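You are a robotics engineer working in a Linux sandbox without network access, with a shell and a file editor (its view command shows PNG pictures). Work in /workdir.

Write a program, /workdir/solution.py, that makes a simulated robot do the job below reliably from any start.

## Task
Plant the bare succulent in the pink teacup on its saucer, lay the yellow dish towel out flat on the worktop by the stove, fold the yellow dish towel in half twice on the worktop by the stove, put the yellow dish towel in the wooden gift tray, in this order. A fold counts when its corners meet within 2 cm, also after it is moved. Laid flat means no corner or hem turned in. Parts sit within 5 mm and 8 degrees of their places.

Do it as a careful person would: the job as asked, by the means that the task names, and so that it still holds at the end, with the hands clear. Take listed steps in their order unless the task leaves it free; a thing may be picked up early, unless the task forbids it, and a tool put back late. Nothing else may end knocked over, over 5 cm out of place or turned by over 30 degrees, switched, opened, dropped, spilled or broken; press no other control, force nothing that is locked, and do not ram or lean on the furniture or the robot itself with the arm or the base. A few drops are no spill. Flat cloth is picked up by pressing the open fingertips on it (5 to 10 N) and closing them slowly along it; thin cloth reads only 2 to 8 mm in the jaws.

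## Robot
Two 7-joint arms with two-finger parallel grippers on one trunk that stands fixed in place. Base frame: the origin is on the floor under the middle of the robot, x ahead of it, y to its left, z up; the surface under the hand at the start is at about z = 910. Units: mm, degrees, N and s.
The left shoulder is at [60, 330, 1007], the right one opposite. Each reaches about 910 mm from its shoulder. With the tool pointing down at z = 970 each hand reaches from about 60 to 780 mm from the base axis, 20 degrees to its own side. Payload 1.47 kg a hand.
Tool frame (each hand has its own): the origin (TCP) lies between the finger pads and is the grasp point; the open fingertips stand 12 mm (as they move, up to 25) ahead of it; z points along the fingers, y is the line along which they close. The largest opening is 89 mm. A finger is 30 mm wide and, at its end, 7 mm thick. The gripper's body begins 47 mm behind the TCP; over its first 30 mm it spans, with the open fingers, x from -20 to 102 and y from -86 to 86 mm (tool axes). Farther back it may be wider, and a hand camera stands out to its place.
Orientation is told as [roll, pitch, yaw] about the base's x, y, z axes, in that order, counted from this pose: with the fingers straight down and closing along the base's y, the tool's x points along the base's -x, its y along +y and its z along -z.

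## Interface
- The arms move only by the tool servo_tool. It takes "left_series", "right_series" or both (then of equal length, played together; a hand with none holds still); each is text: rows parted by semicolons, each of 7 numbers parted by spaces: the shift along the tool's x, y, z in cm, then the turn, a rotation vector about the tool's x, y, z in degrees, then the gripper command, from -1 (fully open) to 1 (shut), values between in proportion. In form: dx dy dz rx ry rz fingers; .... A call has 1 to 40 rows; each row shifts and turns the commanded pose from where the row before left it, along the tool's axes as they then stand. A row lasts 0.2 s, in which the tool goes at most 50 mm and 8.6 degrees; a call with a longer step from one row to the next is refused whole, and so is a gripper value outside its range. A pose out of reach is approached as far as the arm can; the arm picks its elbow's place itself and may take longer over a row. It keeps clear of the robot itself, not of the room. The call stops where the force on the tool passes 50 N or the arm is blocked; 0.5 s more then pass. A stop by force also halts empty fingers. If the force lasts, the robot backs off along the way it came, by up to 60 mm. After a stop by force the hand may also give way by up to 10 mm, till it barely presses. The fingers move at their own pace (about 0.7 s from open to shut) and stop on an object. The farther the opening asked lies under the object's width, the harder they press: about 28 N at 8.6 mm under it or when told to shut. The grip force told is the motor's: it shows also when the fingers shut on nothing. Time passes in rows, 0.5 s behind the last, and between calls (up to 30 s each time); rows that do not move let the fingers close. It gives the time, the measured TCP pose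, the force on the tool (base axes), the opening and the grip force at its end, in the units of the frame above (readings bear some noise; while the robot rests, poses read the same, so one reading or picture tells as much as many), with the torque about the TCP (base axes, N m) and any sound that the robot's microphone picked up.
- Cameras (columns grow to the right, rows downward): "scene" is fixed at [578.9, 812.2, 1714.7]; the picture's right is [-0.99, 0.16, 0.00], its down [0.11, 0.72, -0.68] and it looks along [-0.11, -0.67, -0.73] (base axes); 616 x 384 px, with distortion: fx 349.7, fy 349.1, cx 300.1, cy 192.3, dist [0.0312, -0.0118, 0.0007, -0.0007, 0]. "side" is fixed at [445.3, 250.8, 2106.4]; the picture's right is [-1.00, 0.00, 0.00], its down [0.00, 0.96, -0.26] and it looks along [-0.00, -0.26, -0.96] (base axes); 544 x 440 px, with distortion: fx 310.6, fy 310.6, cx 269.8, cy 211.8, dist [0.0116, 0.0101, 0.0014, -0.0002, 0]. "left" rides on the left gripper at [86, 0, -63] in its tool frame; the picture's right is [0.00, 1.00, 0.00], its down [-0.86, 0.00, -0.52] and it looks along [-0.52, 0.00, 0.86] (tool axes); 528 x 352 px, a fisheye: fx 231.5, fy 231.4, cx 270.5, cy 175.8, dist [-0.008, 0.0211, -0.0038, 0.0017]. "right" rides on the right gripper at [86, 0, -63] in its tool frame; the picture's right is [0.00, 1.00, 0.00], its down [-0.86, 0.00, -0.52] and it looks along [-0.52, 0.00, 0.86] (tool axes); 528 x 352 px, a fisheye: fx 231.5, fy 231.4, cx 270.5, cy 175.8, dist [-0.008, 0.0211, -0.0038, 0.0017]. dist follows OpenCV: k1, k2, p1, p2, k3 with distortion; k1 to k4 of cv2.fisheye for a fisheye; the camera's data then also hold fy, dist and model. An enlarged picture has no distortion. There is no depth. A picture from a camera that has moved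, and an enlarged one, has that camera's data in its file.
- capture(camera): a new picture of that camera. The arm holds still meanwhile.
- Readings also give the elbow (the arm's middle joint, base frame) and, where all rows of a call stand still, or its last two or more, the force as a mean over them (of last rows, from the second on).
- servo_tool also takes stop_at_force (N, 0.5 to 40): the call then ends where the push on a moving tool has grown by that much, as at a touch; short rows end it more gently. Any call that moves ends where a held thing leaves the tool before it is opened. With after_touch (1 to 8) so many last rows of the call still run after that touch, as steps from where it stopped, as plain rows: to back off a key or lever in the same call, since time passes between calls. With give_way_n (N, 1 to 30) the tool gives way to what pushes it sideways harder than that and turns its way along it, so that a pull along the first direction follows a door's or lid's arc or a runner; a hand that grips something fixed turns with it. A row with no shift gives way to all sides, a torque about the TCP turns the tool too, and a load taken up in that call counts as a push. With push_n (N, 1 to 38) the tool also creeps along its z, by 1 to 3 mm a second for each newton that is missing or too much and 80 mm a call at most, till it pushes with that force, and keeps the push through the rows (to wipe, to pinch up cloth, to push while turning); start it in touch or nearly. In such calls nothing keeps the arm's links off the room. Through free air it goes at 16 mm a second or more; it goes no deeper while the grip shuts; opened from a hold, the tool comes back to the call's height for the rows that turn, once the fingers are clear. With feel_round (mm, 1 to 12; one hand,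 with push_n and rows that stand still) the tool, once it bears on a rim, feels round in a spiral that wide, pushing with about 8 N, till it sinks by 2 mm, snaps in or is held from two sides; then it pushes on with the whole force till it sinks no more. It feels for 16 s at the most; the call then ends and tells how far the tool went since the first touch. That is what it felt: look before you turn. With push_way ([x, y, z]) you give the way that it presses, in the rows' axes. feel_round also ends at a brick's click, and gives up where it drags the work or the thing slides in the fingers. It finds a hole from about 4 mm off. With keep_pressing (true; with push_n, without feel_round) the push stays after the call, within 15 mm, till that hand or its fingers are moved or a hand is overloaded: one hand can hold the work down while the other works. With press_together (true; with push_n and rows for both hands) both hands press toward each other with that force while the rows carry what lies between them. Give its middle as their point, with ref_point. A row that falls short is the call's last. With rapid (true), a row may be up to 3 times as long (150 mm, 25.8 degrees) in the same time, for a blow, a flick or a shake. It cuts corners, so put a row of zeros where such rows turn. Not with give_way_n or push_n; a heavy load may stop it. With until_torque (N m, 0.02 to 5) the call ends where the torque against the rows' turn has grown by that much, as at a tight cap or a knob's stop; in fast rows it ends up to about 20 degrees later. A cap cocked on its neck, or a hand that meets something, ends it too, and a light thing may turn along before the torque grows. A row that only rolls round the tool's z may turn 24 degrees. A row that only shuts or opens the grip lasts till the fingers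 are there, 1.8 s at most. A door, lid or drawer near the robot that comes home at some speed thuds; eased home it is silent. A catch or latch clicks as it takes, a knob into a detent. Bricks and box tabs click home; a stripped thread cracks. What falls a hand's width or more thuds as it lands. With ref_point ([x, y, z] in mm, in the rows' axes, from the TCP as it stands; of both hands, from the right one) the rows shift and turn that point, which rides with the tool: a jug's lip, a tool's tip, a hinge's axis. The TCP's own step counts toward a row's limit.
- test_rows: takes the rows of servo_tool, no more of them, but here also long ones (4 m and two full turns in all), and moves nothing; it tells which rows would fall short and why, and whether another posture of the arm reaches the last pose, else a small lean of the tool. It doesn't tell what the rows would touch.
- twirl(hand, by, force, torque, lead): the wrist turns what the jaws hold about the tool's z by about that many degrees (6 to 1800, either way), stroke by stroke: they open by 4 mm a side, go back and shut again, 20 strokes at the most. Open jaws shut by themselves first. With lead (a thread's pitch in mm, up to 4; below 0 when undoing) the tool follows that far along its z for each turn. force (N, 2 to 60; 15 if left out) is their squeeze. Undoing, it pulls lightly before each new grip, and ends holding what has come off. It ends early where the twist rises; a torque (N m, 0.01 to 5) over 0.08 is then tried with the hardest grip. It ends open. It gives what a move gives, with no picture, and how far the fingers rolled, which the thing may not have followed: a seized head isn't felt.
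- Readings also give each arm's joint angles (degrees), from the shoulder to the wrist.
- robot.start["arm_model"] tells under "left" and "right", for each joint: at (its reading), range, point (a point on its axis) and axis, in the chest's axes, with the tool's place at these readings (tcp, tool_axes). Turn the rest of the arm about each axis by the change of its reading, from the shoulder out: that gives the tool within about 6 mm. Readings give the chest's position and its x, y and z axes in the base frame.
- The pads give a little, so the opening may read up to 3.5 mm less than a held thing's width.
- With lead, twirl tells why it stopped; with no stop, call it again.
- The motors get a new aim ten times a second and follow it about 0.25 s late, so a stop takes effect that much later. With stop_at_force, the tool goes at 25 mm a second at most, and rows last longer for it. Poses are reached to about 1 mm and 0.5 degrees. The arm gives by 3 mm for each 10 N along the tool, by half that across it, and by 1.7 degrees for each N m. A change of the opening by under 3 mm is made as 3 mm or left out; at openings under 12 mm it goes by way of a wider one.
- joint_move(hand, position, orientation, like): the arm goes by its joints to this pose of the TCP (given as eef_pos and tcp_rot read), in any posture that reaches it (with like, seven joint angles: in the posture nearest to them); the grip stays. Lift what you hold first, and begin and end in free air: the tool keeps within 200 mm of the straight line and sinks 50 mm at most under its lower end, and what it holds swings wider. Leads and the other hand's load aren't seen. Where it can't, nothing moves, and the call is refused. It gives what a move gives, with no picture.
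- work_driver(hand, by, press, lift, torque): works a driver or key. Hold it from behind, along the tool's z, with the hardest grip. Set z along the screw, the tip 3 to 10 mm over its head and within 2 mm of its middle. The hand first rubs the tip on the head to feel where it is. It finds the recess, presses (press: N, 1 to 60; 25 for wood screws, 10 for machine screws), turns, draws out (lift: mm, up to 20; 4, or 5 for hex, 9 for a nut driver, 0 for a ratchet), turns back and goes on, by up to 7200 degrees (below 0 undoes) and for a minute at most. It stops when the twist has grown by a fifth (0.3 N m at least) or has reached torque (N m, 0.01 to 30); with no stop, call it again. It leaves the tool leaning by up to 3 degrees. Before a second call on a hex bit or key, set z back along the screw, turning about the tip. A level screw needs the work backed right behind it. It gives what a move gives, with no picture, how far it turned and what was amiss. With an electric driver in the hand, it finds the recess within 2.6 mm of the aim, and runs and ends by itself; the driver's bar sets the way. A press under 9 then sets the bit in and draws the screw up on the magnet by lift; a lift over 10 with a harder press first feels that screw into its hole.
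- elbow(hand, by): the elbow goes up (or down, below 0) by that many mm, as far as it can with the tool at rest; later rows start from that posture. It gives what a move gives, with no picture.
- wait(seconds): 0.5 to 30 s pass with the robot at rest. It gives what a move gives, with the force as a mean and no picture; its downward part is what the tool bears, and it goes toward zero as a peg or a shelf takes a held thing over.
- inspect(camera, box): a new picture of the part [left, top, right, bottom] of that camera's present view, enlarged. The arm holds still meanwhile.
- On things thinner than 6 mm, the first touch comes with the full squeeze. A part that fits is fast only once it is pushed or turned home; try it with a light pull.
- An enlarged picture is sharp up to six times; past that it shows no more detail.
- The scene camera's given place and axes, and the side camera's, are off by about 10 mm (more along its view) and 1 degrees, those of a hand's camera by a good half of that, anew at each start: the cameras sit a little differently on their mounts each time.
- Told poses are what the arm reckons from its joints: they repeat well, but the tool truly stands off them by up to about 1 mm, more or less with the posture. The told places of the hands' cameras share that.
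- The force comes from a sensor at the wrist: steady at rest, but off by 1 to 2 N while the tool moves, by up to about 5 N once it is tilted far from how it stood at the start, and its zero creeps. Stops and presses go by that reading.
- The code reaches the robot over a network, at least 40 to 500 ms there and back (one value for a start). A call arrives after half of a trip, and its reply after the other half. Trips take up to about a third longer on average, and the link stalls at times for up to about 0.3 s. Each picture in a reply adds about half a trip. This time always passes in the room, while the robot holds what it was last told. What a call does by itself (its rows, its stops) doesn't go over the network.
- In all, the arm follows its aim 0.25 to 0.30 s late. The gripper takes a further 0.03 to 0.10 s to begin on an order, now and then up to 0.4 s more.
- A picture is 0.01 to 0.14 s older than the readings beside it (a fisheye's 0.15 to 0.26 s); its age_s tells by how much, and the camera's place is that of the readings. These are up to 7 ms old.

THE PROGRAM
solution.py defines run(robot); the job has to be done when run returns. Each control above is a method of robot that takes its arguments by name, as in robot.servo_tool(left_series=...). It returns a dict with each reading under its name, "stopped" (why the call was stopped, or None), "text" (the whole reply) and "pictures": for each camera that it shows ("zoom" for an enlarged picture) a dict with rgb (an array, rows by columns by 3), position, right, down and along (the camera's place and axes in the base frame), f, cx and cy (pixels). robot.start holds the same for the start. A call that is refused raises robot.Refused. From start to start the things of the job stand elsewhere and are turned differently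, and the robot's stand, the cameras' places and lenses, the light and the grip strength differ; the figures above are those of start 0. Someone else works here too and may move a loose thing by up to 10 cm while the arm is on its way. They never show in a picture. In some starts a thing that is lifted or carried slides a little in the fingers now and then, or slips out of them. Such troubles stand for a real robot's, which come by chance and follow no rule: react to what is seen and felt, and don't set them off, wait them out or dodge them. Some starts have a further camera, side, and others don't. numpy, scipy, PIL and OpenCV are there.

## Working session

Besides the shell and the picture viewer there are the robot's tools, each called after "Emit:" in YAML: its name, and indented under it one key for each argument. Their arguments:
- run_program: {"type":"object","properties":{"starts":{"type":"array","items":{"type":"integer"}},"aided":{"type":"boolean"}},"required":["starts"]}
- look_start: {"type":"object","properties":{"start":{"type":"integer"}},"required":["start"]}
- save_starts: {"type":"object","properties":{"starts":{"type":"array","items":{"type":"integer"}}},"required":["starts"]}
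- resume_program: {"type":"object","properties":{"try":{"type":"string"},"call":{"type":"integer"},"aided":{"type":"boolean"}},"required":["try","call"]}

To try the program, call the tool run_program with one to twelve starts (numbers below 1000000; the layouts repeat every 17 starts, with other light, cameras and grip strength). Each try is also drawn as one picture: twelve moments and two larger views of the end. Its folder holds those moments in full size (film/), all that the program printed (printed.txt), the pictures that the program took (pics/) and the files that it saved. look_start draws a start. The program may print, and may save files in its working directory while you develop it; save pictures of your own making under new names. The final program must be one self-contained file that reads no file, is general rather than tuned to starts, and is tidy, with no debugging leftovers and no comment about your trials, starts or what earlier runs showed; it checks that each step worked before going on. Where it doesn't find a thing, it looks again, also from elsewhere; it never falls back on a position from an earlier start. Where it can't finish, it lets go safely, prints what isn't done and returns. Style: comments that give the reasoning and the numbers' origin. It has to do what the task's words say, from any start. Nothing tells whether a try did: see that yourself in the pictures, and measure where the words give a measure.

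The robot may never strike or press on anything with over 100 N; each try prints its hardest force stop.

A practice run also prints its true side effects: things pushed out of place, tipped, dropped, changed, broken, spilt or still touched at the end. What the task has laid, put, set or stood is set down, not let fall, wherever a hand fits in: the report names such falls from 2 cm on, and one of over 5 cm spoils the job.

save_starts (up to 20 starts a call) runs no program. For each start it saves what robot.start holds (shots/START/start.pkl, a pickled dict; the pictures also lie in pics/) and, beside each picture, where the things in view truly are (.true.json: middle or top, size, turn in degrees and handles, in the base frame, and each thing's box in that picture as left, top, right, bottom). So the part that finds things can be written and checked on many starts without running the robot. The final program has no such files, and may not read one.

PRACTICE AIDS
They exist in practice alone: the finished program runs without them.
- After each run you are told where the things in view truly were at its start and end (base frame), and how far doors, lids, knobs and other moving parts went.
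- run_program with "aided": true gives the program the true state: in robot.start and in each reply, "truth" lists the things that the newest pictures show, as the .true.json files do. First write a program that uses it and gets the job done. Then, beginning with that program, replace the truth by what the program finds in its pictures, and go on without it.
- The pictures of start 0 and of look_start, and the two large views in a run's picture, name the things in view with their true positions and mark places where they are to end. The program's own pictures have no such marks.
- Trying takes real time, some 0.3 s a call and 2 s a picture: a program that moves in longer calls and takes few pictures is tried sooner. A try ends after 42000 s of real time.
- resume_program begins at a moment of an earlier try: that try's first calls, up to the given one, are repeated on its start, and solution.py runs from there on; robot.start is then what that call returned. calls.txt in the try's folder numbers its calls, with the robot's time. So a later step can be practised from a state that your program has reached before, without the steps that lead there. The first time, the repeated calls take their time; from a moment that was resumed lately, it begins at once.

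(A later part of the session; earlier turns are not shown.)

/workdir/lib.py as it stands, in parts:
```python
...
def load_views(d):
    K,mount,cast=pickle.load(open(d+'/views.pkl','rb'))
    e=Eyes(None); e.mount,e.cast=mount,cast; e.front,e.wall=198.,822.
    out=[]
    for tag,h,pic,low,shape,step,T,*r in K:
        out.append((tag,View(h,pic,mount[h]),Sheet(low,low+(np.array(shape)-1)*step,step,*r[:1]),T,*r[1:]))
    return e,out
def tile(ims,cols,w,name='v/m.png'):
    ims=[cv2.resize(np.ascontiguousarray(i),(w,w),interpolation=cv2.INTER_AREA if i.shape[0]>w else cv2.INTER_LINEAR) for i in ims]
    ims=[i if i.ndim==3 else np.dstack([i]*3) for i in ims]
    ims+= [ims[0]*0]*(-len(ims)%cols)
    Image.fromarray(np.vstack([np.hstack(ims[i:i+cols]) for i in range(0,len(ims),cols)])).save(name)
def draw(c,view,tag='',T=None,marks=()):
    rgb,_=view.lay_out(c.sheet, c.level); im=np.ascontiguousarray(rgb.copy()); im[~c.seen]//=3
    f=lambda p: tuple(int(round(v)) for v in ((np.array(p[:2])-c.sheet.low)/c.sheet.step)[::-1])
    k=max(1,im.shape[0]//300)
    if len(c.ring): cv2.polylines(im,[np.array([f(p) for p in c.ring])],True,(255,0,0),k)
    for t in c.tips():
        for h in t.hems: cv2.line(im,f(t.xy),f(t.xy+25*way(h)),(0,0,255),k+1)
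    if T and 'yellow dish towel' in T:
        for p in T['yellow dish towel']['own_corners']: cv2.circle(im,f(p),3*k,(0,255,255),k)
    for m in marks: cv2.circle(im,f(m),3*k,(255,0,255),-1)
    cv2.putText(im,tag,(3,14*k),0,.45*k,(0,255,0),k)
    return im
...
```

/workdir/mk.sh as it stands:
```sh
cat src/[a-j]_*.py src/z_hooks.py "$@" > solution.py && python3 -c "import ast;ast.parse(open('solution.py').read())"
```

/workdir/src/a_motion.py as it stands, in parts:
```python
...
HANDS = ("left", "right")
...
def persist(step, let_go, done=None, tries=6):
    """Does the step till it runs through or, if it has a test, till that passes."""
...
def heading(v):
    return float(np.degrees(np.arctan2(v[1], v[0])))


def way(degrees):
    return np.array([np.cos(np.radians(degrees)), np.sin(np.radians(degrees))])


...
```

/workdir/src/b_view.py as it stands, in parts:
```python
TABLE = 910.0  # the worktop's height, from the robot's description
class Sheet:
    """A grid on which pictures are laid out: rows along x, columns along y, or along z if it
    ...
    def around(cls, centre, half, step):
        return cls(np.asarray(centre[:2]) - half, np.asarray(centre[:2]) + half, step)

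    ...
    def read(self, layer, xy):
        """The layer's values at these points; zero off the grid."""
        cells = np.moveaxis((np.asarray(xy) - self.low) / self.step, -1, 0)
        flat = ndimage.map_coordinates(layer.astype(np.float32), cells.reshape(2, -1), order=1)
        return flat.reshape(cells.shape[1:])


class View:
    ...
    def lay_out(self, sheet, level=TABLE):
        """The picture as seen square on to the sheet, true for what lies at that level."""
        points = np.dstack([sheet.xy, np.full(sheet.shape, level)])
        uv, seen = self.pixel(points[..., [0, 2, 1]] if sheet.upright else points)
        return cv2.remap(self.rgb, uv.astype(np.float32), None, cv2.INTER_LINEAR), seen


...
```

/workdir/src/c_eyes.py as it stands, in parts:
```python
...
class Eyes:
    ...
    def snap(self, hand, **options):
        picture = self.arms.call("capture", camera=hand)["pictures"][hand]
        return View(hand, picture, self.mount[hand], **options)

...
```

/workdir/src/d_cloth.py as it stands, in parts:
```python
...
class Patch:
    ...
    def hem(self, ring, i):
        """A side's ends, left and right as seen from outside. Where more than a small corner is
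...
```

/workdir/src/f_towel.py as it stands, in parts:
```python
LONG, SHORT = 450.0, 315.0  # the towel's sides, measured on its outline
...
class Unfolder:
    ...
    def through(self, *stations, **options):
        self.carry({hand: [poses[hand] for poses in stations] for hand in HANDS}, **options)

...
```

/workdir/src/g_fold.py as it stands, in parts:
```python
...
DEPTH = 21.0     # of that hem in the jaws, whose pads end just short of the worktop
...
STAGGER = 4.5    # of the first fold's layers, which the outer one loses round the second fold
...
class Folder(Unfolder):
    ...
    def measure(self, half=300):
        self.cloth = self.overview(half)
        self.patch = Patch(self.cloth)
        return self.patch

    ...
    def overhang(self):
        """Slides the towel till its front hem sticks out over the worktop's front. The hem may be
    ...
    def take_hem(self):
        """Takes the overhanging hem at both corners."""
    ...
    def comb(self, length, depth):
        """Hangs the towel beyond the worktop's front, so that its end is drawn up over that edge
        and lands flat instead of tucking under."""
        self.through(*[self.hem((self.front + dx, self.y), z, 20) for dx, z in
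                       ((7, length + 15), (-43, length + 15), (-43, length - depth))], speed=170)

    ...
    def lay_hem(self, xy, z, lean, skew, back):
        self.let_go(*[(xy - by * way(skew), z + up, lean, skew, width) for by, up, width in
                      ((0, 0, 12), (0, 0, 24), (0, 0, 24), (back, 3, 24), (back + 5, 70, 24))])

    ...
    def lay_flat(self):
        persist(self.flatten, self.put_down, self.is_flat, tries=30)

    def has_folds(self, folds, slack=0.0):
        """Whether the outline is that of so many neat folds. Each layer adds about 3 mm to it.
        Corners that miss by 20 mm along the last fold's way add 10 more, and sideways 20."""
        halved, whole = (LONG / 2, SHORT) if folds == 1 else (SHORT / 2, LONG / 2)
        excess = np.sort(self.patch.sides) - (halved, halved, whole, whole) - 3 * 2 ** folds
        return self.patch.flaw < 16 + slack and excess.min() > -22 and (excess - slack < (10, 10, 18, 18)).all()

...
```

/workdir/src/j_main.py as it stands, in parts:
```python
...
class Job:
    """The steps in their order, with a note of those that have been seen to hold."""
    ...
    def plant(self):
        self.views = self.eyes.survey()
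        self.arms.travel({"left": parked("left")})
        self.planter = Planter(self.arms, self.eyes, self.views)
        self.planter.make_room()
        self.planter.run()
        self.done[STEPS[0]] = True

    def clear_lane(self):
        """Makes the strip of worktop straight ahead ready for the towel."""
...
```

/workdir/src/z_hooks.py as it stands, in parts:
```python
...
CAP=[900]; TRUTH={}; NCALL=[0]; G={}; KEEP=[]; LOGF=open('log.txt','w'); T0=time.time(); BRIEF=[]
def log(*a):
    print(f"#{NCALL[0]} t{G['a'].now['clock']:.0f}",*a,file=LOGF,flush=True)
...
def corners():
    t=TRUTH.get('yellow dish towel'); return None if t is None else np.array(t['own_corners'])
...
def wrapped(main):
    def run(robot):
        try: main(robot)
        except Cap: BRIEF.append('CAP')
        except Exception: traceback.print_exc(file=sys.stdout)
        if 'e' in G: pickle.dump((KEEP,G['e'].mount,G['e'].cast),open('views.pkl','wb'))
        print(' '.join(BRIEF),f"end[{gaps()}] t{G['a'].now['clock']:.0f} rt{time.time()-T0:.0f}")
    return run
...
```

```bash
cd /workdir && cat > t45.py <<'E'
import glob,re,sys
import numpy as np
np.set_printoptions(precision=0,suppress=True,linewidth=200,formatter={'float':lambda v:f'{v:4.0f}'})
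def T(l): return np.array([[float(x) for x in c.split(',')] for c in re.search(r' T (.*?) open',l).group(1).split()])
R=[]
for d in sorted(glob.glob('runs/*/log.txt')):
    if int(d[5:8])<int(sys.argv[1]): continue
    L=[l for l in open(d) if ' T ' in l or 'f1ok' in l or 'f1BAD' in l]
    for i,l in enumerate(L):
        if ('>> f1' in l) and i>2 and ' corners ' in L[i-2] and 'measure' in L[i-1]:
            m=np.array([float(x) for x in L[i-2].split('[')[1].split(']')[0].split()]).reshape(2,2)
            B,A=T(L[i-2]),T(L[i-1])
            order=np.argsort(B[:,2]); ly=sorted(order[:2],key=lambda k:-B[k,1]); up=sorted(order[2:],key=lambda k:-B[k,1])
            row=np.r_[(m-B[ly,:2]).ravel(),(A[ly,:2]-B[ly,:2]).ravel(),(A[up,:2]-B[ly,:2]).ravel(),(A[up,:2]-A[ly,:2]).ravel(),B[ly,2],B[ly[0],1]-B[ly[1],1],B[up[0],1]-B[up[1],1],B[up,0]-523]
            R.append(row); print(f'{d[5:-8]:12}','seen',row[:4],'drag',row[4:8],'laid',row[8:12],'gap',row[12:16],'z',row[16:18],'w',row[18:20],'held',row[20:],re.search(r'top (\d+)',L[i-1]).group(1))
R=np.array(R); print(np.round(R.mean(0),1).tolist()); print(np.round(R.std(0),1).tolist())
E
python3 t45.py 53
```

```text
053_start1   seen [  -1    1   -4   -1] drag [   5    1   -6    0] laid [   0    2   -5    3] gap [  -5    1    1    3] z [   1    1] w [ 316  316] held [   2    0] 6
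053_start10  seen [  -1    0   -5   -2] drag [  -4    0   -3    1] laid [  -9   -2  -12    0] gap [  -5   -2   -9   -1] z [   1    1] w [ 316  311] held [   0    1] 8
053_start12  seen [  -2    0   -4    0] drag [   1    1   -8    1] laid [   0    1  -16    2] gap [  -1    0   -8    1] z [   1    1] w [ 316  312] held [   1    1] 7
053_start13  seen [  -1    2   -2    1] drag [   3    1   -8    1] laid [   1    3  -12    7] gap [  -2    2   -4    6] z [   1    1] w [ 317  311] held [   0    0] 12
053_start15  seen [  -2    4   -6    1] drag [   0    1   -4    0] laid [  -5    2   -9    2] gap [  -5    1   -5    2] z [   1    1] w [ 314  308] held [   1    0] 9
053_start16  seen [  -1    1   -4   -4] drag [  -4    0   -2   -1] laid [ -11   -2   -6    0] gap [  -7   -2   -4    1] z [   3   10] w [ 313  308] held [   0    1] 11
053_start2   seen [  -3    3   -5   -0] drag [  -2    0   -5    1] laid [  -8    4  -11    8] gap [  -6    4   -6    7] z [   1    1] w [ 317  308] held [   0    1] 9
053_start4   seen [  -7    4   -5    4] drag [  -8    0   -3   -1] laid [ -12    1  -11    2] gap [  -4    1   -8    3] z [   9    1] w [ 316  314] held [   1    2] 17
053_start6   seen [  -1    3   -3    3] drag [   4    0   -9    1] laid [   3   10  -12    7] gap [  -1   10   -3    6] z [   2    1] w [ 312  310] held [   1    0] 6
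053_start8   seen [  -2    0   -1   -1] drag [   4   -1   -6    0] laid [  -1    5   -6    5] gap [  -5    6    0    5] z [   1    1] w [ 316  312] held [   1    2] 6
053_start9   seen [  -1    2   -4   -2] drag [   0    1   -5    0] laid [  -1    0  -10    0] gap [  -1   -1   -5    0] z [   1    1] w [ 316  312] held [  -1   -1] 7
056_start17  seen [   0    2   -3    2] drag [   8    1  -10    0] laid [   5    3  -11    1] gap [  -3    2   -1    1] z [   1    4] w [ 315  312] held [   1    0] 6
056_start19  seen [  -3    2   -6   -2] drag [   5    0   -5    1] laid [  -2   -1   -6    0] gap [  -7   -1   -1   -1] z [   1    1] w [ 315  311] held [   1    0] 17
056_start20  seen [  -1    4   -2    2] drag [  10    1  -15    0] laid [   6   -8  -21    9] gap [  -4   -9   -6    9] z [   1    1] w [ 315  299] held [   1   -1] 20
056_start22  seen [  -1    4   -7    2] drag [   6    1  -10    0] laid [   5    4  -15    5] gap [  -1    3   -5    5] z [   1    1] w [ 315  309] held [   2    2] 10
056_start23  seen [  -2    2   -6    1] drag [  -1    1   -5    1] laid [ -13   -9  -10    3] gap [ -12  -10   -5    2] z [   1    3] w [ 316  300] held [   0    1] 20
056_start24  seen [  -2    2   -4    1] drag [   4    0   -6    0] laid [  -1   -1   -5    3] gap [  -5   -1    1    3] z [   1    1] w [ 316  306] held [   2    1] 16
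056_start25  seen [   3    5   -2    4] drag [   5    1   -6    0] laid [   3    1   -7    0] gap [  -2    0   -1    0] z [   1    1] w [ 312  308] held [   1    0] 7
056_start26  seen [  -4    0   -7   -2] drag [   0    1   -3    0] laid [  -5   -4   -7   -4] gap [  -5   -5   -4   -4] z [   1    1] w [ 314  311] held [   1    0] 7
056_start28  seen [  -0    3   -6   -1] drag [   8    0  -11    0] laid [   4   -2  -11    3] gap [  -4   -2    0    3] z [   1    1] w [ 315  307] held [   0    0] 7
056_start31  seen [  -2   -1   -4   -3] drag [   1   -1    0   -1] laid [  -1   -7   -4   -8] gap [  -2   -6   -4   -7] z [   1    3] w [ 313  309] held [   1    0] 12
056_start32  seen [   0    3   -3   -1] drag [   7    0   -7    0] laid [   3    1   -6    4] gap [  -4    1    1    4] z [   1    1] w [ 315  306] held [   0    0] 6
056_start33  seen [   2    2   -4    1] drag [   2    0   -6    0] laid [  -1   -6   -9   -4] gap [  -3   -6   -3   -4] z [   1    1] w [ 315  310] held [   1    0] 8
064_start72  seen [  -2    1   -5   -3] drag [   0    0   -1    1] laid [  -3    0   -5   -6] gap [  -3    0   -4   -7] z [   3    1] w [ 310  313] held [  -1    0] 6
065_start58  seen [  -4    1   -7   -3] drag [   3    0   -5    0] laid [ -10   -6   -5   -3] gap [ -13   -6    0   -3] z [   4    6] w [ 316  310] held [   0    1] 20
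070_start0   seen [  -3    3   -4    0] drag [   5    2   -6    0] laid [  -9   -3   -7   -3] gap [ -14   -5   -1   -3] z [   1    1] w [ 312  311] held [   1    0] 20
070_start1   seen [  -3    2   -4   -2] drag [  -1    0   -2    0] laid [  -5   -3   -4   -2] gap [  -4   -3   -2   -2] z [   2    1] w [ 317  314] held [   1    0] 6
070_start11  seen [   1    2   -7   -4] drag [   9    0  -13    0] laid [   6    0  -12    0] gap [  -3    0    1    0] z [   1    9] w [ 313  310] held [   1   -1] 9
070_start13  seen [  -1    1   -1    0] drag [   6    0   -4    1] laid [  -5   -6   -1   -3] gap [ -11   -6    3   -4] z [   1    1] w [ 318  311] held [  -1    0] 20
070_start2   seen [  -2    4   -6   -1] drag [   4    0   -6    0] laid [   0    0   -5    1] gap [  -4    0    1    1] z [   1    1] w [ 314  307] held [   1    0] 8
070_start5   seen [   0   -3   -8    3] drag [   2    0   -3    0] laid [   3  -10   -7   -5] gap [   1  -10   -4   -5] z [   1    5] w [ 315  313] held [   1   -3] 13
070_start6   seen [  -1   -2   -4   -0] drag [  -1    0   -3    0] laid [  -3   -8   -7   -3] gap [  -2   -8   -4   -3] z [   1    1] w [ 317  309] held [   0   -1] 12
070_start77  seen [  -5    1   -6   -2] drag [   0    0    0    0] laid [  -2   -4   -1   -7] gap [  -2   -4   -1   -7] z [   1    1] w [ 314  313] held [  -1    0] 8
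[-1.6, 1.8, -4.5, -0.3, 2.5, 0.3, -5.6, 0.2, -2.1, -1.4, -8.4, 0.5, -4.5, -1.7, -2.7, 0.3, 1.5, 2.0, 314.9, 309.7, 0.6, 0.2]
[1.9, 1.7, 1.8, 2.2, 4.0, 0.6, 3.4, 0.6, 5.3, 4.5, 4.2, 4.3, 3.5, 4.5, 3.0, 4.1, 1.5, 2.3, 1.8, 3.5, 0.8, 1.0]
```

```bash
cd /workdir && cat > t46.py <<'E'
from lib import *
import sys,re
ims=[]
for d in sys.argv[2:]:
    d='runs/'+d; e,V=load_views(d)
    L=open(d+'/log.txt').read()
    for n in re.findall(r'#(\d+) t\d+ >> f'+sys.argv[1],L)[:1]:
        for tag,v,sheet,T,*r in V:
            if re.match(n+r'[a-z]',tag):
                C=np.array(T['yellow dish towel']['own_corners']); sh=Sheet.around(T['yellow dish towel']['centre'],190,0.7)
                im=np.ascontiguousarray(v.lay_out(sh,TABLE+3)[0])
                for i,p in enumerate(C):
                    q=tuple(int(x) for x in ((p[:2]-sh.low)/sh.step)[::-1]); cv2.circle(im,q,3,[(255,0,0),(0,255,0),(0,0,255),(0,255,255)][i],-1)
                cv2.putText(im,d[5:]+f" top{T['yellow dish towel']['top_z']-910:.0f}",(3,20),0,.7,(255,255,0),2); ims.append(im)
tile(ims,3,540)
E
ls runs/056_start20 runs/065_start58 | head -12; python3 t46.py 1 070_start0 070_start13 065_start58 056_start23 056_start20 070_start1
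```

```text
runs/056_start20:
c0077_is_flat.jpg
c0080_is_flat.jpg
c0084_tip.jpg
c0090_trailU.jpg
c0094_trail.jpg
c0099_tip.jpg
c0109_trailU.jpg
c0115_trail.jpg
c0118_tip.jpg
c0129_short_edge.jpg
c0132_tip.jpgTraceback (most recent call last):
  File "/workdir/t46.py", line 5, in <module>
    d='runs/'+d; e,V=load_views(d)
                     ~~~~~~~~~~^^^
  File "/workdir/lib.py", line 8, in load_views
    K,mount,cast=pickle.load(open(d+'/views.pkl','rb'))
                             ~~~~^^^^^^^^^^^^^^^^^^^^^
FileNotFoundError: [Errno 2] No such file or directory: 'runs/056_start20/views.pkl'
```

View /workdir/v/m.png

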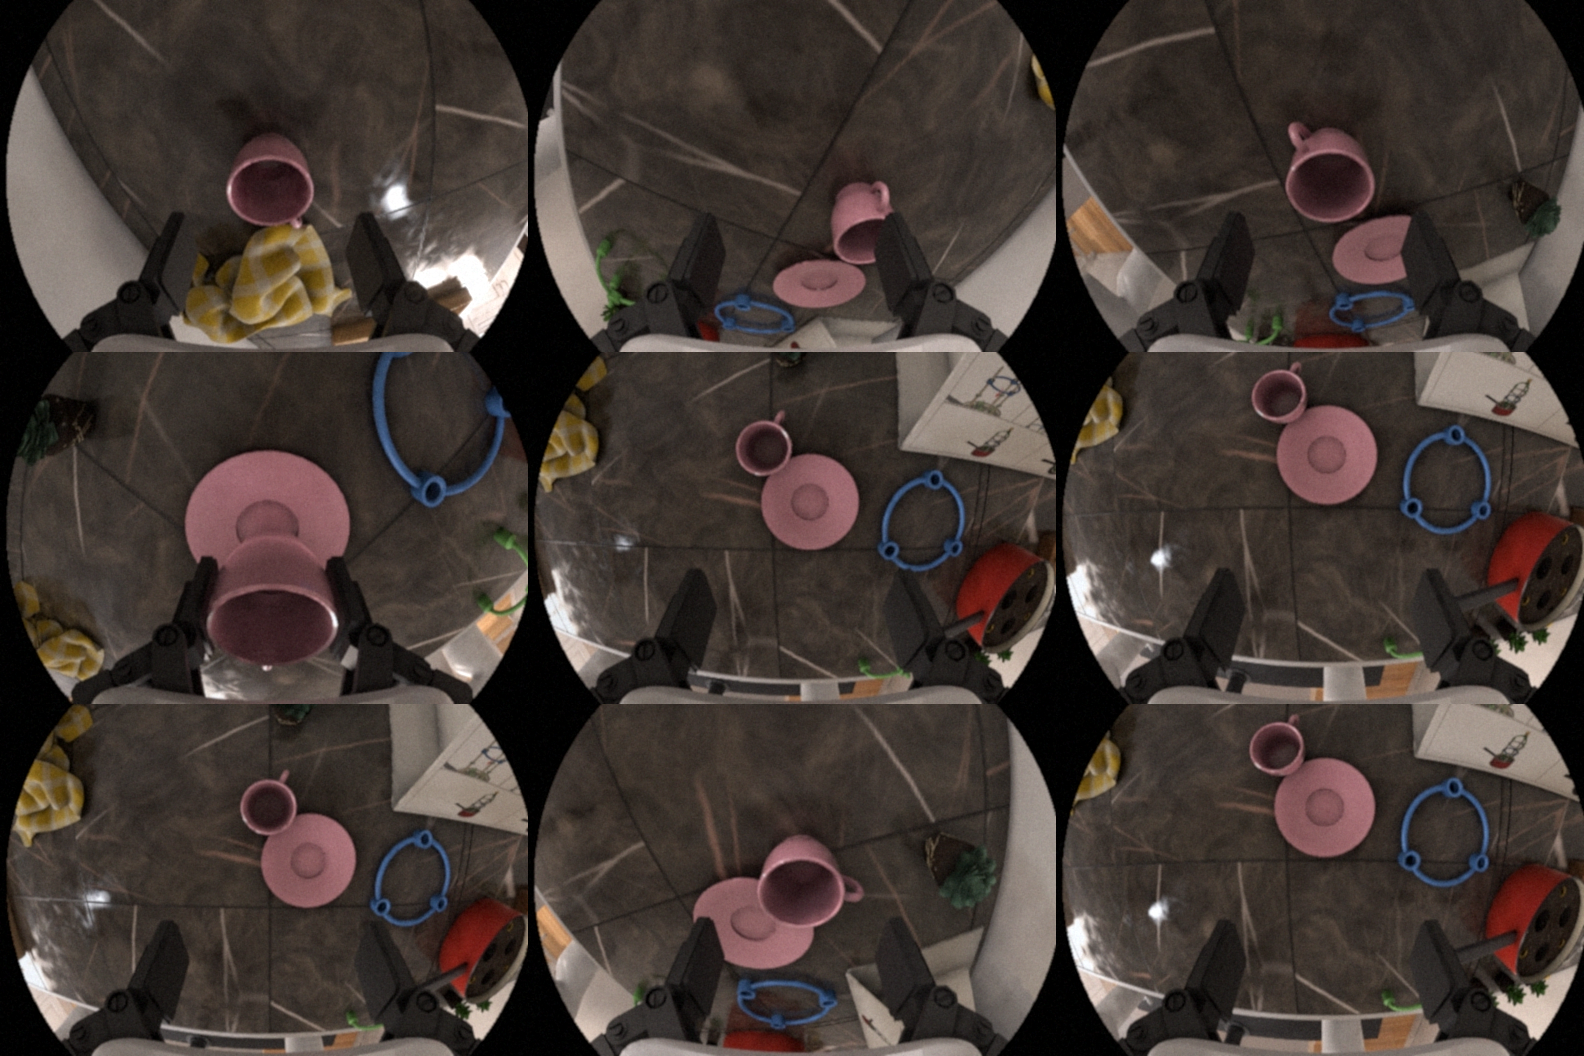

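```bash
cd /workdir && ls runs/*/views.pkl | tr '\n' ' ' | cut -c1-900; python3 t46.py 1 070_start0 070_start13 065_start58 056_start23 070_start5 070_start1
```

```text
runs/018_start14/views.pkl runs/018_start3/views.pkl runs/018_start4/views.pkl runs/018_start7/views.pkl runs/020_start14/views.pkl runs/020_start3/views.pkl runs/020_start4/views.pkl runs/020_start7/views.pkl runs/021_start13/views.pkl runs/021_start14/views.pkl runs/021_start15/views.pkl runs/021_start3/views.pkl runs/021_start4/views.pkl runs/021_start7/views.pkl runs/022_start3/views.pkl runs/023_start3/views.pkl runs/025_start3/views.pkl runs/026_start3/views.pkl runs/027_start3/views.pkl runs/029_start3/views.pkl runs/030_start3/views.pkl runs/034_start3/views.pkl runs/035_start3/views.pkl runs/036_start3/views.pkl runs/038_start3/views.pkl runs/039_start3/views.pkl runs/041_start3/views.pkl runs/042_start3/views.pkl runs/046_start12/views.pkl runs/046_start15/views.pkl runs/046_start2/views.pkl runs/046_start4/views.pkl runs/046_start5/views.pkl runs/046_start6/views.pkl runs/046_
```

View /workdir/v/m.png

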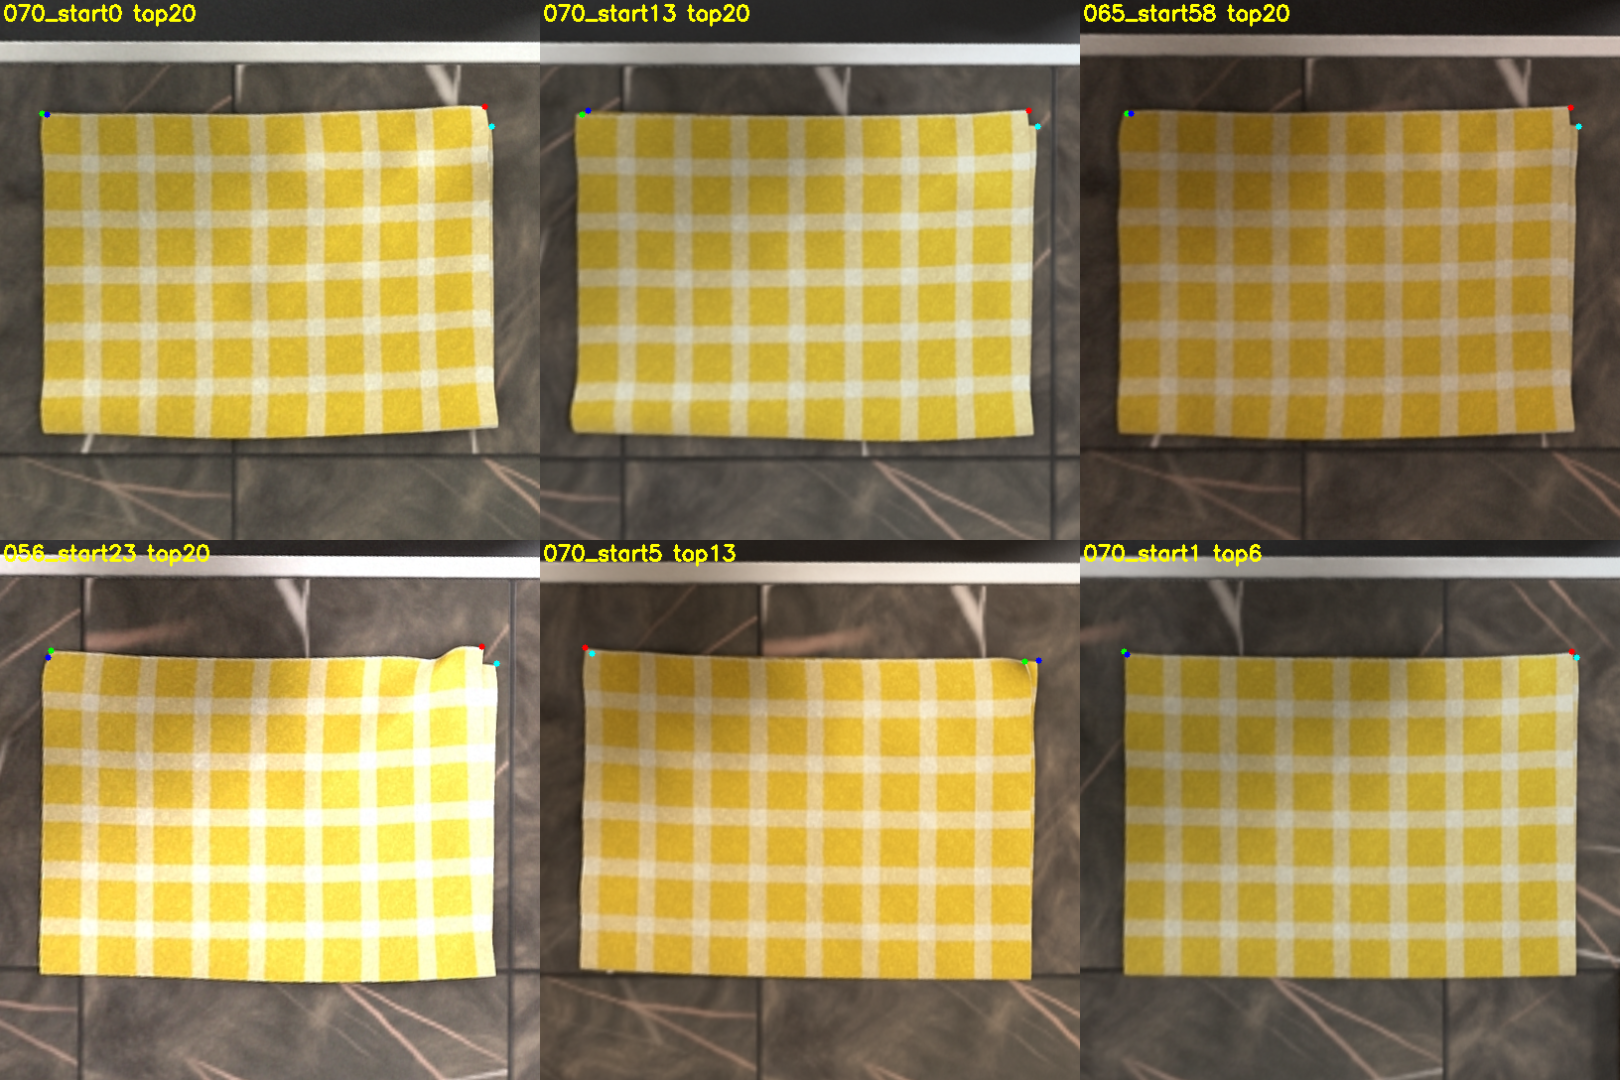

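```bash
cd /workdir && cat > src/e43.py <<'E'

def crease():
    t=TRUTH['yellow dish towel']; C=corners(); K=np.array(t['corners'])
    return t,C,K
def main(robot):
    job=Job(robot); a=job.arms; CAP[0]=1900
    job.plant(); job.clear_lane(); F=job.towel
    def ready():
        F.lay_flat(); F.overhang(); F.take_hem()
    persist(ready,F.put_down)
    length,x,sense=LONG,F.front+92,1
    free,rise=length-DEPTH,length/2-DEPTH
    rng=np.random.default_rng(int(abs(robot.start['left_eef_pos'][0]*10+robot.start['right_eef_pos'][1]*100)))
    lifts=list(rng.permutation([5,15,25,35,45,55]))+list(rng.permutation([15,25,35,45]))+[30]
    for n,lift in enumerate(lifts):
        F.comb(free,60)
        F.through(F.hem((F.front-43+0.5*free,0),0.55*free,20),F.hem((x+0.8*free,0),0.3*free,20),speed=140)
        F.through(F.hem((x+sense*(length/2+15),0),rise-15,5*sense),speed=140)
        ends=F.corners(x,sense)+(sense*(DEPTH+3),0)
        C=corners(); order=np.argsort(C[:,2]); ly=sorted(order[:2],key=lambda k:-C[k,1]); up=sorted(order[2:],key=lambda k:-C[k,1]); B=C.copy()
        end,skew=ends.mean(0)-(0,STAGGER),heading(ends[0]-ends[1])-90
        u=sense*way(skew)
        F.through(*[F.hem(end+to_go*u,z,lean*sense,skew) for to_go,z,lean in ((rise-lift/2,rise+lift/2,5),(30,30+lift,35),(0,15,45))],speed=100)
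        if n==len(lifts)-1:
            F.lay_hem(end,15,45,skew,45); F.xy=end+(length/4-25)*u; F.measure(230); F.has_folds(1)
        for h in HANDS: v=job.eyes.snap(h); KEEP.append((f'lay{n}_{lift}{h}',h,v.picture,np.array([200,-200]),(301,401),1.0,dict(TRUTH),False,TABLE+2))
        t,C,K=crease(); K=K[np.argsort(-K[:,0])[:2]]; K=K[np.argsort(-K[:,1])]
        log('LIFT',lift,'crease',K[:,0]-C[ly,0],'z',K[:,2]-910,'drag',C[ly,0]-B[ly,0],'gap',C[up,0]-C[ly,0],'top',t['top_z']-910,'mid',t['centre'][0]-C[ly,0].mean(),'skew',round(skew,1))
        if n<len(lifts)-1: F.through(F.hem(end+100*u,170,20),F.hem(end+60*u,400,20),speed=150)
run=wrapped(main)
E
sh mk.sh src/e43.py
```

```text
(no output)
```

Emit:
run_program:
  starts: [13,1,2,11,3,7,12,14]
  aided: true

```text
start 13: the program ran to its end; ended at 673 s after 383 calls; force stops 0; side effects: none; picture: runs/071_start13/film.png
truly, at the start (base frame, mm): small pink saucer middle [445.0, -308.0, 919.0], turned 28.0 degrees; pink teacup middle [651.0, -232.0, 936.0], turned -117.0 degrees; bare succulent middle [714.0, -408.0, 945.0], turned 171.0 degrees; yellow dish towel middle [602.0, -50.0, 932.0], its own corners [[566.0, 96.0, 932.0], [646.0, 34.0, 911.0], [612.0, -161.0, 911.0], [607.0, -49.0, 967.0]], 21% lying open; worktop by the stove top [510.0, -100.0, 910.0], turned -90.0 degrees; tray top [602.0, 372.0, 917.0], turned -85.0 degrees; green trellis dome middle [308.0, -650.0, 948.0], turned -90.0 degrees; sweet pea seedling middle [257.0, -770.0, 951.0], turned -90.0 degrees; sweet pea seedling middle [257.0, -842.0, 951.0], turned -90.0 degrees; old red saucepan middle [402.0, -775.0, 962.0], turned -90.0 degrees; blue trellis hoop middle [526.0, -650.0, 918.0], turned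 -90.0 degrees
truly, at the end (base frame, mm): small pink saucer middle [445.0, -308.0, 919.0], turned 28.0 degrees; pink teacup middle [442.0, -315.0, 941.0], turned -120.0 degrees; bare succulent middle [446.0, -307.0, 962.0], turned -180.0 degrees; yellow dish towel middle [367.0, -18.0, 912.0], its own corners [[256.0, 135.0, 913.0], [266.0, -174.0, 921.0], [254.0, -179.0, 912.0], [254.0, 139.0, 911.0]], 52% lying open; worktop by the stove top [510.0, -100.0, 910.0], turned -90.0 degrees; tray top [602.0, 372.0, 917.0], turned -85.0 degrees; green trellis dome middle [308.0, -650.0, 948.0], turned -90.0 degrees
truly, parts that move: cooker oven dial turns from 0 (shut) to 260 (open) degrees: 0 at the start, 0 to 0 on the way, 0 at the end
Trying again: the teacup has been moved
Trying again: a corner could not be pinched
AGAIN(put_cup:the teacup has been moved) planted 1.7 0.5 tilt 0 0 s519 AGAIN(unfold:a corner could not be pinched) s544 s278 liesl277:1 liesr266:1 no:11/0.9 relay liesl222:1 liesr227:0 PRESS liesr227:1 liesl680:1 liesr686:1 FLAT:6/1.0 f1ok(234,325,8)[15/4] end[15/4] t672 rt1609

start 1: the program ran to its end; ended at 682 s after 380 calls; force stops 0; side effects: none; picture: runs/071_start1/film.png
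truly, at the start (base frame, mm): small pink saucer middle [522.0, -450.0, 919.0], turned 119.0 degrees; pink teacup middle [690.0, -453.0, 936.0], turned -128.0 degrees; bare succulent middle [730.0, -616.0, 945.0], turned 131.0 degrees; yellow dish towel middle [606.0, -141.0, 936.0], its own corners [[568.0, 1.0, 926.0], [646.0, -67.0, 914.0], [600.0, -250.0, 912.0], [579.0, -76.0, 953.0]], 19% lying open; worktop by the stove top [510.0, -200.0, 910.0], turned -90.0 degrees; tray top [636.0, 195.0, 917.0], turned -94.0 degrees; green trellis dome middle [308.0, -750.0, 948.0], turned -90.0 degrees; sweet pea seedling middle [257.0, -870.0, 951.0], turned -90.0 degrees; sweet pea seedling middle [257.0, -942.0, 951.0], turned -90.0 degrees; old red saucepan middle [402.0, -875.0, 962.0], turned -90.0 degrees; sweet pea seedling middle [257.0, -1014.0, 951.0], turned -90.0 degrees; blue trellis hoop middle [526.0, -750.0, 918.0], turned -90.0 degrees
truly, at the end (base frame, mm): small pink saucer middle [522.0, -450.0, 919.0], turned 119.0 degrees; pink teacup middle [518.0, -456.0, 941.0], turned -132.0 degrees; bare succulent middle [523.0, -450.0, 962.0], turned 143.0 degrees; yellow dish towel middle [372.0, 17.0, 912.0], its own corners [[256.0, -130.0, 911.0], [274.0, 184.0, 911.0], [269.0, 176.0, 913.0], [258.0, -135.0, 912.0]], 52% lying open; worktop by the stove top [510.0, -200.0, 910.0], turned -90.0 degrees; tray top [637.0, 324.0, 917.0], turned -90.0 degrees; green trellis dome middle [308.0, -750.0, 948.0], turned -90.0 degrees
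truly, parts that move: cooker oven dial turns from 0 (shut) to 260 (open) degrees: 0 at the start, 0 to 0 on the way, 0 at the end; left back unit cupboard door turns from 0 (shut) to 94 (open) degrees: 0 at the start, 0 to 0 on the way, 0 at the end; cooker front right knob turns from 0 (shut) to 160 (open) degrees: 0 at the start, 0 to 0 on the way, 0 at the end
Trying again: the succulent is not in the jaws
AGAIN(put_plant:the succulent is not in the jaws) planted 2.1 1.2 tilt 0 0 s449 s533 s236 no:26/0.77 TURN-90 no:27/0.79 relayX no:18/0.99 TURN90 liesl230:1 liesr220:1 liesl680:1 liesr673:1 FLAT:8/0.97 f1ok(230,325,5)[9/5] end[9/5] t681 rt1563

start 2: the program ran to its end; ended at 690 s after 321 calls; force stops 0; side effects: none; picture: runs/071_start2/film.png
truly, at the start (base frame, mm): small pink saucer middle [418.0, -210.0, 919.0], turned -13.0 degrees; pink teacup middle [634.0, -30.0, 936.0], turned 103.0 degrees; bare succulent middle [731.0, -265.0, 945.0], turned 56.0 degrees; yellow dish towel middle [704.0, 117.0, 937.0], its own corners [[592.0, 218.0, 916.0], [687.0, 194.0, 911.0], [765.0, 19.0, 911.0], [649.0, 173.0, 952.0]], 19% lying open; worktop by the stove top [510.0, 100.0, 910.0], turned -90.0 degrees; tray top [492.0, 491.0, 917.0], turned -96.0 degrees; green trellis dome middle [308.0, -450.0, 948.0], turned -90.0 degrees; sweet pea seedling middle [257.0, -570.0, 951.0], turned -90.0 degrees; sweet pea seedling middle [257.0, -642.0, 951.0], turned -90.0 degrees; old red saucepan middle [402.0, -575.0, 962.0], turned -90.0 degrees; sweet pea seedling middle [257.0, -714.0, 951.0], turned -90.0 degrees; beaded cane middle [462.0, -795.0, 1060.0], turned -90.0 degrees; blue trellis hoop middle [526.0, -450.0, 918.0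], turned -90.0 degrees; yellow ball finial middle [252.0, -782.0, 929.0], turned -90.0 degrees; beaded cane middle [462.0, -845.0, 1060.0], turned -90.0 degrees
truly, at the end (base frame, mm): small pink saucer middle [564.0, -289.0, 919.0], turned -26.0 degrees; pink teacup middle [566.0, -280.0, 941.0], turned 81.0 degrees; bare succulent middle [564.0, -289.0, 962.0], turned 55.0 degrees; yellow dish towel middle [372.0, 0.0, 912.0], its own corners [[261.0, 158.0, 915.0], [258.0, -154.0, 912.0], [262.0, -155.0, 911.0], [269.0, 162.0, 911.0]], 50% lying open; worktop by the stove top [510.0, 100.0, 910.0], turned -90.0 degrees; tray top [492.0, 491.0, 917.0], turned -96.0 degrees; green trellis dome middle [308.0, -450.0, 948.0], turned -90.0 degrees; sweet pea seedling middle [257.0, -570.0, 951.0], turned -90.0 degrees; sweet pea seedling middle [257.0, -642.0, 951.0], turned -90.0 degrees; old red saucepan middle [402.0, -575.0, 962.0], turned -90.0 degrees; blue trellis hoop middle [526.0, -450.0, 918.0], turned -90.0 degrees; sweet pea seedling middle [257.0, -714.0, 951.0], turned -90.0 degrees
slide planted 0.6 0.6 tilt 0 0 s509 s275 liesl253:1 liesr270:1 no:13/0.92 relay liesl226:1 liesr226:1 liesl687:1 liesr685:1 FLAT:8/1.0 f1ok(234,324,7)[4/9] end[4/9] t687 rt1820

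start 11: the program ran to its end; ended at 626 s after 360 calls; force stops 0; side effects: none; picture: runs/071_start11/film.png
truly, at the start (base frame, mm): small pink saucer middle [480.0, -69.0, 919.0], turned 14.0 degrees; pink teacup middle [714.0, -118.0, 936.0], turned -39.0 degrees; bare succulent middle [625.0, -257.0, 945.0], turned -15.0 degrees; yellow dish towel middle [609.0, 65.0, 934.0], its own corners [[550.0, 209.0, 920.0], [635.0, 139.0, 911.0], [649.0, -49.0, 911.0], [567.0, 116.0, 917.0]], 20% lying open; worktop by the stove top [510.0, 100.0, 910.0], turned -90.0 degrees; tray top [567.0, 504.0, 917.0], turned -117.0 degrees; beaded cane middle [462.0, -795.0, 1060.0], turned -90.0 degrees; old red saucepan middle [402.0, -575.0, 962.0], turned -90.0 degrees; beaded cane middle [462.0, -845.0, 1060.0], turned -90.0 degrees; beaded cane middle [462.0, -895.0, 1060.0], turned -90.0 degrees; trellis leaflet middle [716.0, -610.0, 1043.0], turned -90.0 degrees; sweet pea seedling middle [257.0, -642.0, 951.0], turned -90.0 degrees; blue trellis hoop middle [526.0, -450.0, 918.0], turned -90.0 degrees; sweet pea seedling middle [257.0, -570.0, 951.0], turned -90.0 degrees; sweet pea seedling middle [257.0, -714.0, 951.0], turned -90.0 degrees; cane rack middle [462.0, -870.0, 930.0], turned -90.0 degrees
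truly, at the end (base frame, mm): small pink saucer middle [540.0, -305.0, 919.0], turned -15.0 degrees; pink teacup middle [547.0, -313.0, 941.0], turned -54.0 degrees; bare succulent middle [540.0, -305.0, 962.0], turned -23.0 degrees; yellow dish towel middle [373.0, -19.0, 911.0], its own corners [[262.0, 136.0, 912.0], [265.0, -176.0, 913.0], [262.0, -179.0, 911.0], [263.0, 139.0, 911.0]], 53% lying open; worktop by the stove top [510.0, 100.0, 910.0], turned -90.0 degrees; tray top [567.0, 504.0, 917.0], turned -117.0 degrees; green trellis dome middle [308.0, -450.0, 948.0], turned -90.0 degrees; sweet pea seedling middle [257.0, -570.0, 951.0], turned -90.0 degrees; sweet pea seedling middle [257.0, -642.0, 951.0], turned -90.0 degrees; old red saucepan middle [402.0, -575.0, 962.0], turned -90.0 degrees; blue trellis hoop middle [526.0, -450.0, 918.0], turned -90.0 degrees; sweet pea seedling middle [257.0, -714.0, 951.0], turned -90.0 degrees
Trying again: the succulent is not in the jaws
slide AGAIN(put_plant:the succulent is not in the jaws) planted 1.9 1.9 tilt 0 0 s540 s292 short! short! liesl258:1 liesr271:1 no:6/0.93 relay liesl223:1 liesr229:1 liesl682:1 liesr687:1 FLAT:9/0.99 f1ok(232,325,4)[4/3] end[4/3] t624 rt1543

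start 3: the program ran to its end; ended at 585 s after 352 calls; force stops 0; side effects: none; picture: runs/071_start3/film.png
truly, at the start (base frame, mm): small pink saucer middle [609.0, -307.0, 919.0], turned -119.0 degrees; pink teacup middle [682.0, -174.0, 936.0], turned 177.0 degrees; bare succulent middle [657.0, -434.0, 945.0], turned 106.0 degrees; yellow dish towel middle [588.0, -21.0, 935.0], its own corners [[465.0, 30.0, 925.0], [568.0, 74.0, 912.0], [693.0, -127.0, 911.0], [529.0, 4.0, 932.0]], 20% lying open; worktop by the stove top [510.0, 0.0, 910.0], turned -90.0 degrees; tray top [496.0, 391.0, 917.0], turned -96.0 degrees; green trellis dome middle [308.0, -550.0, 948.0], turned -90.0 degrees; blue trellis hoop middle [526.0, -550.0, 918.0], turned -90.0 degrees; wooden gift tray middle [496.0, 391.0, 930.0], turned -96.0 degrees
truly, at the end (base frame, mm): small pink saucer middle [613.0, -309.0, 919.0], turned -118.0 degrees; pink teacup middle [605.0, -308.0, 941.0], turned 164.0 degrees; bare succulent middle [614.0, -310.0, 962.0], turned 118.0 degrees; yellow dish towel middle [367.0, -18.0, 912.0], its own corners [[250.0, 132.0, 912.0], [261.0, -177.0, 911.0], [259.0, -173.0, 911.0], [262.0, 141.0, 911.0]], 51% lying open; worktop by the stove top [510.0, 0.0, 910.0], turned -90.0 degrees; tray top [629.0, 392.0, 917.0], turned -89.0 degrees; green trellis dome middle [308.0, -550.0, 948.0], turned -90.0 degrees; sweet pea seedling middle [257.0, -670.0, 951.0], turned -90.0 degrees; blue trellis hoop middle [526.0, -550.0, 918.0], turned -90.0 degrees; sweet pea seedling middle [257.0, -742.0, 951.0], turned -90.0 degrees; old red saucepan middle [402.0, -675.0, 962.0], turned -90.0 degrees
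planted 1.6 0.6 tilt 0 0 short! short! short! s438 s537 s271 liesl338:1 liesr274:1 no:27/0.71 relay liesl249:1 liesr225:1 liesl701:1 liesr686:1 FLAT:7/1.0 f1ok(237,325,10)[4/15] end[4/15] t585 rt1302

start 7: the program ran to its end; ended at 789 s after 443 calls; force stops 0; side effects: none; picture: runs/071_start7/film.png
truly, at the start (base frame, mm): small pink saucer middle [514.0, -314.0, 919.0], turned -150.0 degrees; pink teacup middle [670.0, -246.0, 936.0], turned 99.0 degrees; bare succulent middle [644.0, -418.0, 945.0], turned 96.0 degrees; yellow dish towel middle [607.0, -28.0, 936.0], its own corners [[554.0, 73.0, 924.0], [644.0, 48.0, 928.0], [630.0, -159.0, 911.0], [563.0, 46.0, 941.0]], 18% lying open; worktop by the stove top [510.0, 0.0, 910.0], turned -90.0 degrees; tray top [516.0, 366.0, 917.0], turned -96.0 degrees; green trellis dome middle [308.0, -550.0, 948.0], turned -90.0 degrees; sweet pea seedling middle [257.0, -670.0, 951.0], turned -90.0 degrees; sweet pea seedling middle [257.0, -742.0, 951.0], turned -90.0 degrees; old red saucepan middle [402.0, -675.0, 962.0], turned -90.0 degrees; sweet pea seedling middle [257.0, -814.0, 951.0], turned -90.0 degrees
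truly, at the end (base frame, mm): small pink saucer middle [514.0, -314.0, 919.0], turned -150.0 degrees; pink teacup middle [513.0, -305.0, 941.0], turned 93.0 degrees; bare succulent middle [515.0, -314.0, 962.0], turned 98.0 degrees; yellow dish towel middle [361.0, 2.0, 912.0], its own corners [[249.0, -155.0, 911.0], [255.0, 160.0, 918.0], [253.0, 158.0, 920.0], [255.0, -154.0, 913.0]], 51% lying open; worktop by the stove top [510.0, 0.0, 910.0], turned -90.0 degrees; tray top [633.0, 367.0, 917.0], turned -90.0 degrees; green trellis dome middle [308.0, -550.0, 948.0], turned -90.0 degrees; sweet pea seedling middle [257.0, -670.0, 951.0], turned -90.0 degrees; blue trellis hoop middle [526.0, -550.0, 918.0], turned -90.0 degrees; sweet pea seedling middle [257.0, -742.0, 951.0], turned -90.0 degrees; old red saucepan middle [402.0, -675.0, 962.0], turned -90.0 degrees
truly, parts that move: middle back unit cupboard door turns from 0 (shut) to 94 (open) degrees: 0 at the start, 0 to 0 on the way, 0 at the end
Trying again: the succulent has been moved
AGAIN(put_plant:the succulent has been moved) planted 0.5 1.5 tilt 0 0 s426 s483 s523 s270 no:13/0.8 TURN-90 no:10/0.83 relayX no:13/0.96 TURN90 liesl235:0 liesr209:1 PRESS no:13/0.98 relay liesl227:1 liesr241:1 liesl686:1 liesr700:1 FLAT:6/1.0 f1ok(233,320,8)[3/6] end[3/6] t788 rt1850

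start 12: the program ran to its end; ended at 600 s after 341 calls; force stops 0; side effects: none; picture: runs/071_start12/film.png
truly, at the start (base frame, mm): small pink saucer middle [567.0, -317.0, 919.0], turned -161.0 degrees; pink teacup middle [581.0, -180.0, 936.0], turned 122.0 degrees; bare succulent middle [705.0, -343.0, 945.0], turned -154.0 degrees; yellow dish towel middle [564.0, -43.0, 930.0], its own corners [[512.0, 102.0, 913.0], [591.0, 41.0, 911.0], [551.0, -136.0, 911.0], [444.0, -108.0, 912.0]], 25% lying open; worktop by the stove top [510.0, 0.0, 910.0], turned -90.0 degrees; tray top [577.0, 433.0, 917.0], turned -92.0 degrees; green trellis dome middle [308.0, -550.0, 948.0], turned -90.0 degrees; sweet pea seedling middle [257.0, -670.0, 951.0], turned -90.0 degrees; old red saucepan middle [402.0, -675.0, 962.0], turned -90.0 degrees; sweet pea seedling middle [257.0, -742.0, 951.0], turned -90.0 degrees; sweet pea seedling middle [257.0, -814.0, 951.0], turned -90.0 degrees; beaded cane middle [462.0, -895.0, 1060.0], turned -90.0 degrees; blue trellis hoop middle [526.0, -550.0, 918.0], turned -90.0 degrees; beaded cane middle [462.0, -945.0, 1060.0], turned -90.0 degrees; yellow ball finial middle [252.0, -882.0, 929.0], turned -90.0 degrees; beaded cane middle [462.0, -995.0, 1060.0], turned -90.0 degrees
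truly, at the end (base frame, mm): small pink saucer middle [567.0, -317.0, 919.0], turned -161.0 degrees; pink teacup middle [564.0, -307.0, 941.0], turned 108.0 degrees; bare succulent middle [568.0, -317.0, 962.0], turned -151.0 degrees; yellow dish towel middle [365.0, -14.0, 912.0], its own corners [[249.0, 140.0, 916.0], [261.0, -172.0, 913.0], [260.0, -174.0, 911.0], [253.0, 140.0, 913.0]], 52% lying open; worktop by the stove top [510.0, 0.0, 910.0], turned -90.0 degrees; tray top [633.0, 433.0, 917.0], turned -90.0 degrees; green trellis dome middle [308.0, -550.0, 948.0], turned -90.0 degrees; sweet pea seedling middle [257.0, -670.0, 951.0], turned -90.0 degrees; blue trellis hoop middle [526.0, -550.0, 918.0], turned -90.0 degrees; sweet pea seedling middle [257.0, -742.0, 951.0], turned -90.0 degrees; old red saucepan middle [402.0, -675.0, 962.0], turned -90.0 degrees
planted 1.5 1.9 tilt 0 0 s555 s289 liesl254:0 liesr270:1 PRESS no:16/0.92 relay liesl224:1 liesr241:1 liesl681:1 liesr696:1 FLAT:8/1.0 f1ok(231,324,4)[3/5] end[3/5] t600 rt1537

start 14: the program ran to its end; ended at 616 s after 325 calls; force stops 0; side effects: none; picture: runs/071_start14/film.png
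truly, at the start (base frame, mm): small pink saucer middle [530.0, -300.0, 919.0], turned -102.0 degrees; pink teacup middle [710.0, -205.0, 936.0], turned 29.0 degrees; bare succulent middle [694.0, -392.0, 945.0], turned -165.0 degrees; yellow dish towel middle [658.0, 31.0, 936.0], its own corners [[548.0, 137.0, 911.0], [660.0, 102.0, 911.0], [727.0, -74.0, 911.0], [605.0, 76.0, 954.0]], 19% lying open; worktop by the stove top [510.0, 0.0, 910.0], turned -90.0 degrees; tray top [566.0, 410.0, 917.0], turned -92.0 degrees; green trellis dome middle [308.0, -550.0, 948.0], turned -90.0 degrees; sweet pea seedling middle [257.0, -670.0, 951.0], turned -90.0 degrees; sweet pea seedling middle [257.0, -742.0, 951.0], turned -90.0 degrees; old red saucepan middle [402.0, -675.0, 962.0], turned -90.0 degrees; sweet pea seedling middle [257.0, -814.0, 951.0], turned -90.0 degrees
truly, at the end (base frame, mm): small pink saucer middle [530.0, -300.0, 919.0], turned -102.0 degrees; pink teacup middle [539.0, -298.0, 941.0], turned 21.0 degrees; bare succulent middle [529.0, -301.0, 962.0], turned -158.0 degrees; yellow dish towel middle [361.0, 2.0, 912.0], its own corners [[252.0, 159.0, 913.0], [249.0, -153.0, 916.0], [251.0, -150.0, 911.0], [257.0, 163.0, 911.0]], 51% lying open; worktop by the stove top [510.0, 0.0, 910.0], turned -90.0 degrees; tray top [636.0, 413.0, 917.0], turned -90.0 degrees; green trellis dome middle [308.0, -550.0, 948.0], turned -90.0 degrees; sweet pea seedling middle [257.0, -670.0, 951.0], turned -90.0 degrees; blue trellis hoop middle [526.0, -550.0, 918.0], turned -90.0 degrees; sweet pea seedling middle [257.0, -742.0, 951.0], turned -90.0 degrees; old red saucepan middle [402.0, -675.0, 962.0], turned -90.0 degrees
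planted 1.4 1.6 tilt 0 0 s529 s288 liesl255:1 liesr267:1 no:12/0.97 relay liesl224:1 liesr224:1 liesl683:1 liesr684:1 FLAT:5/1.0 f1ok(235,325,5)[6/6] end[6/6] t615 rt1483
```

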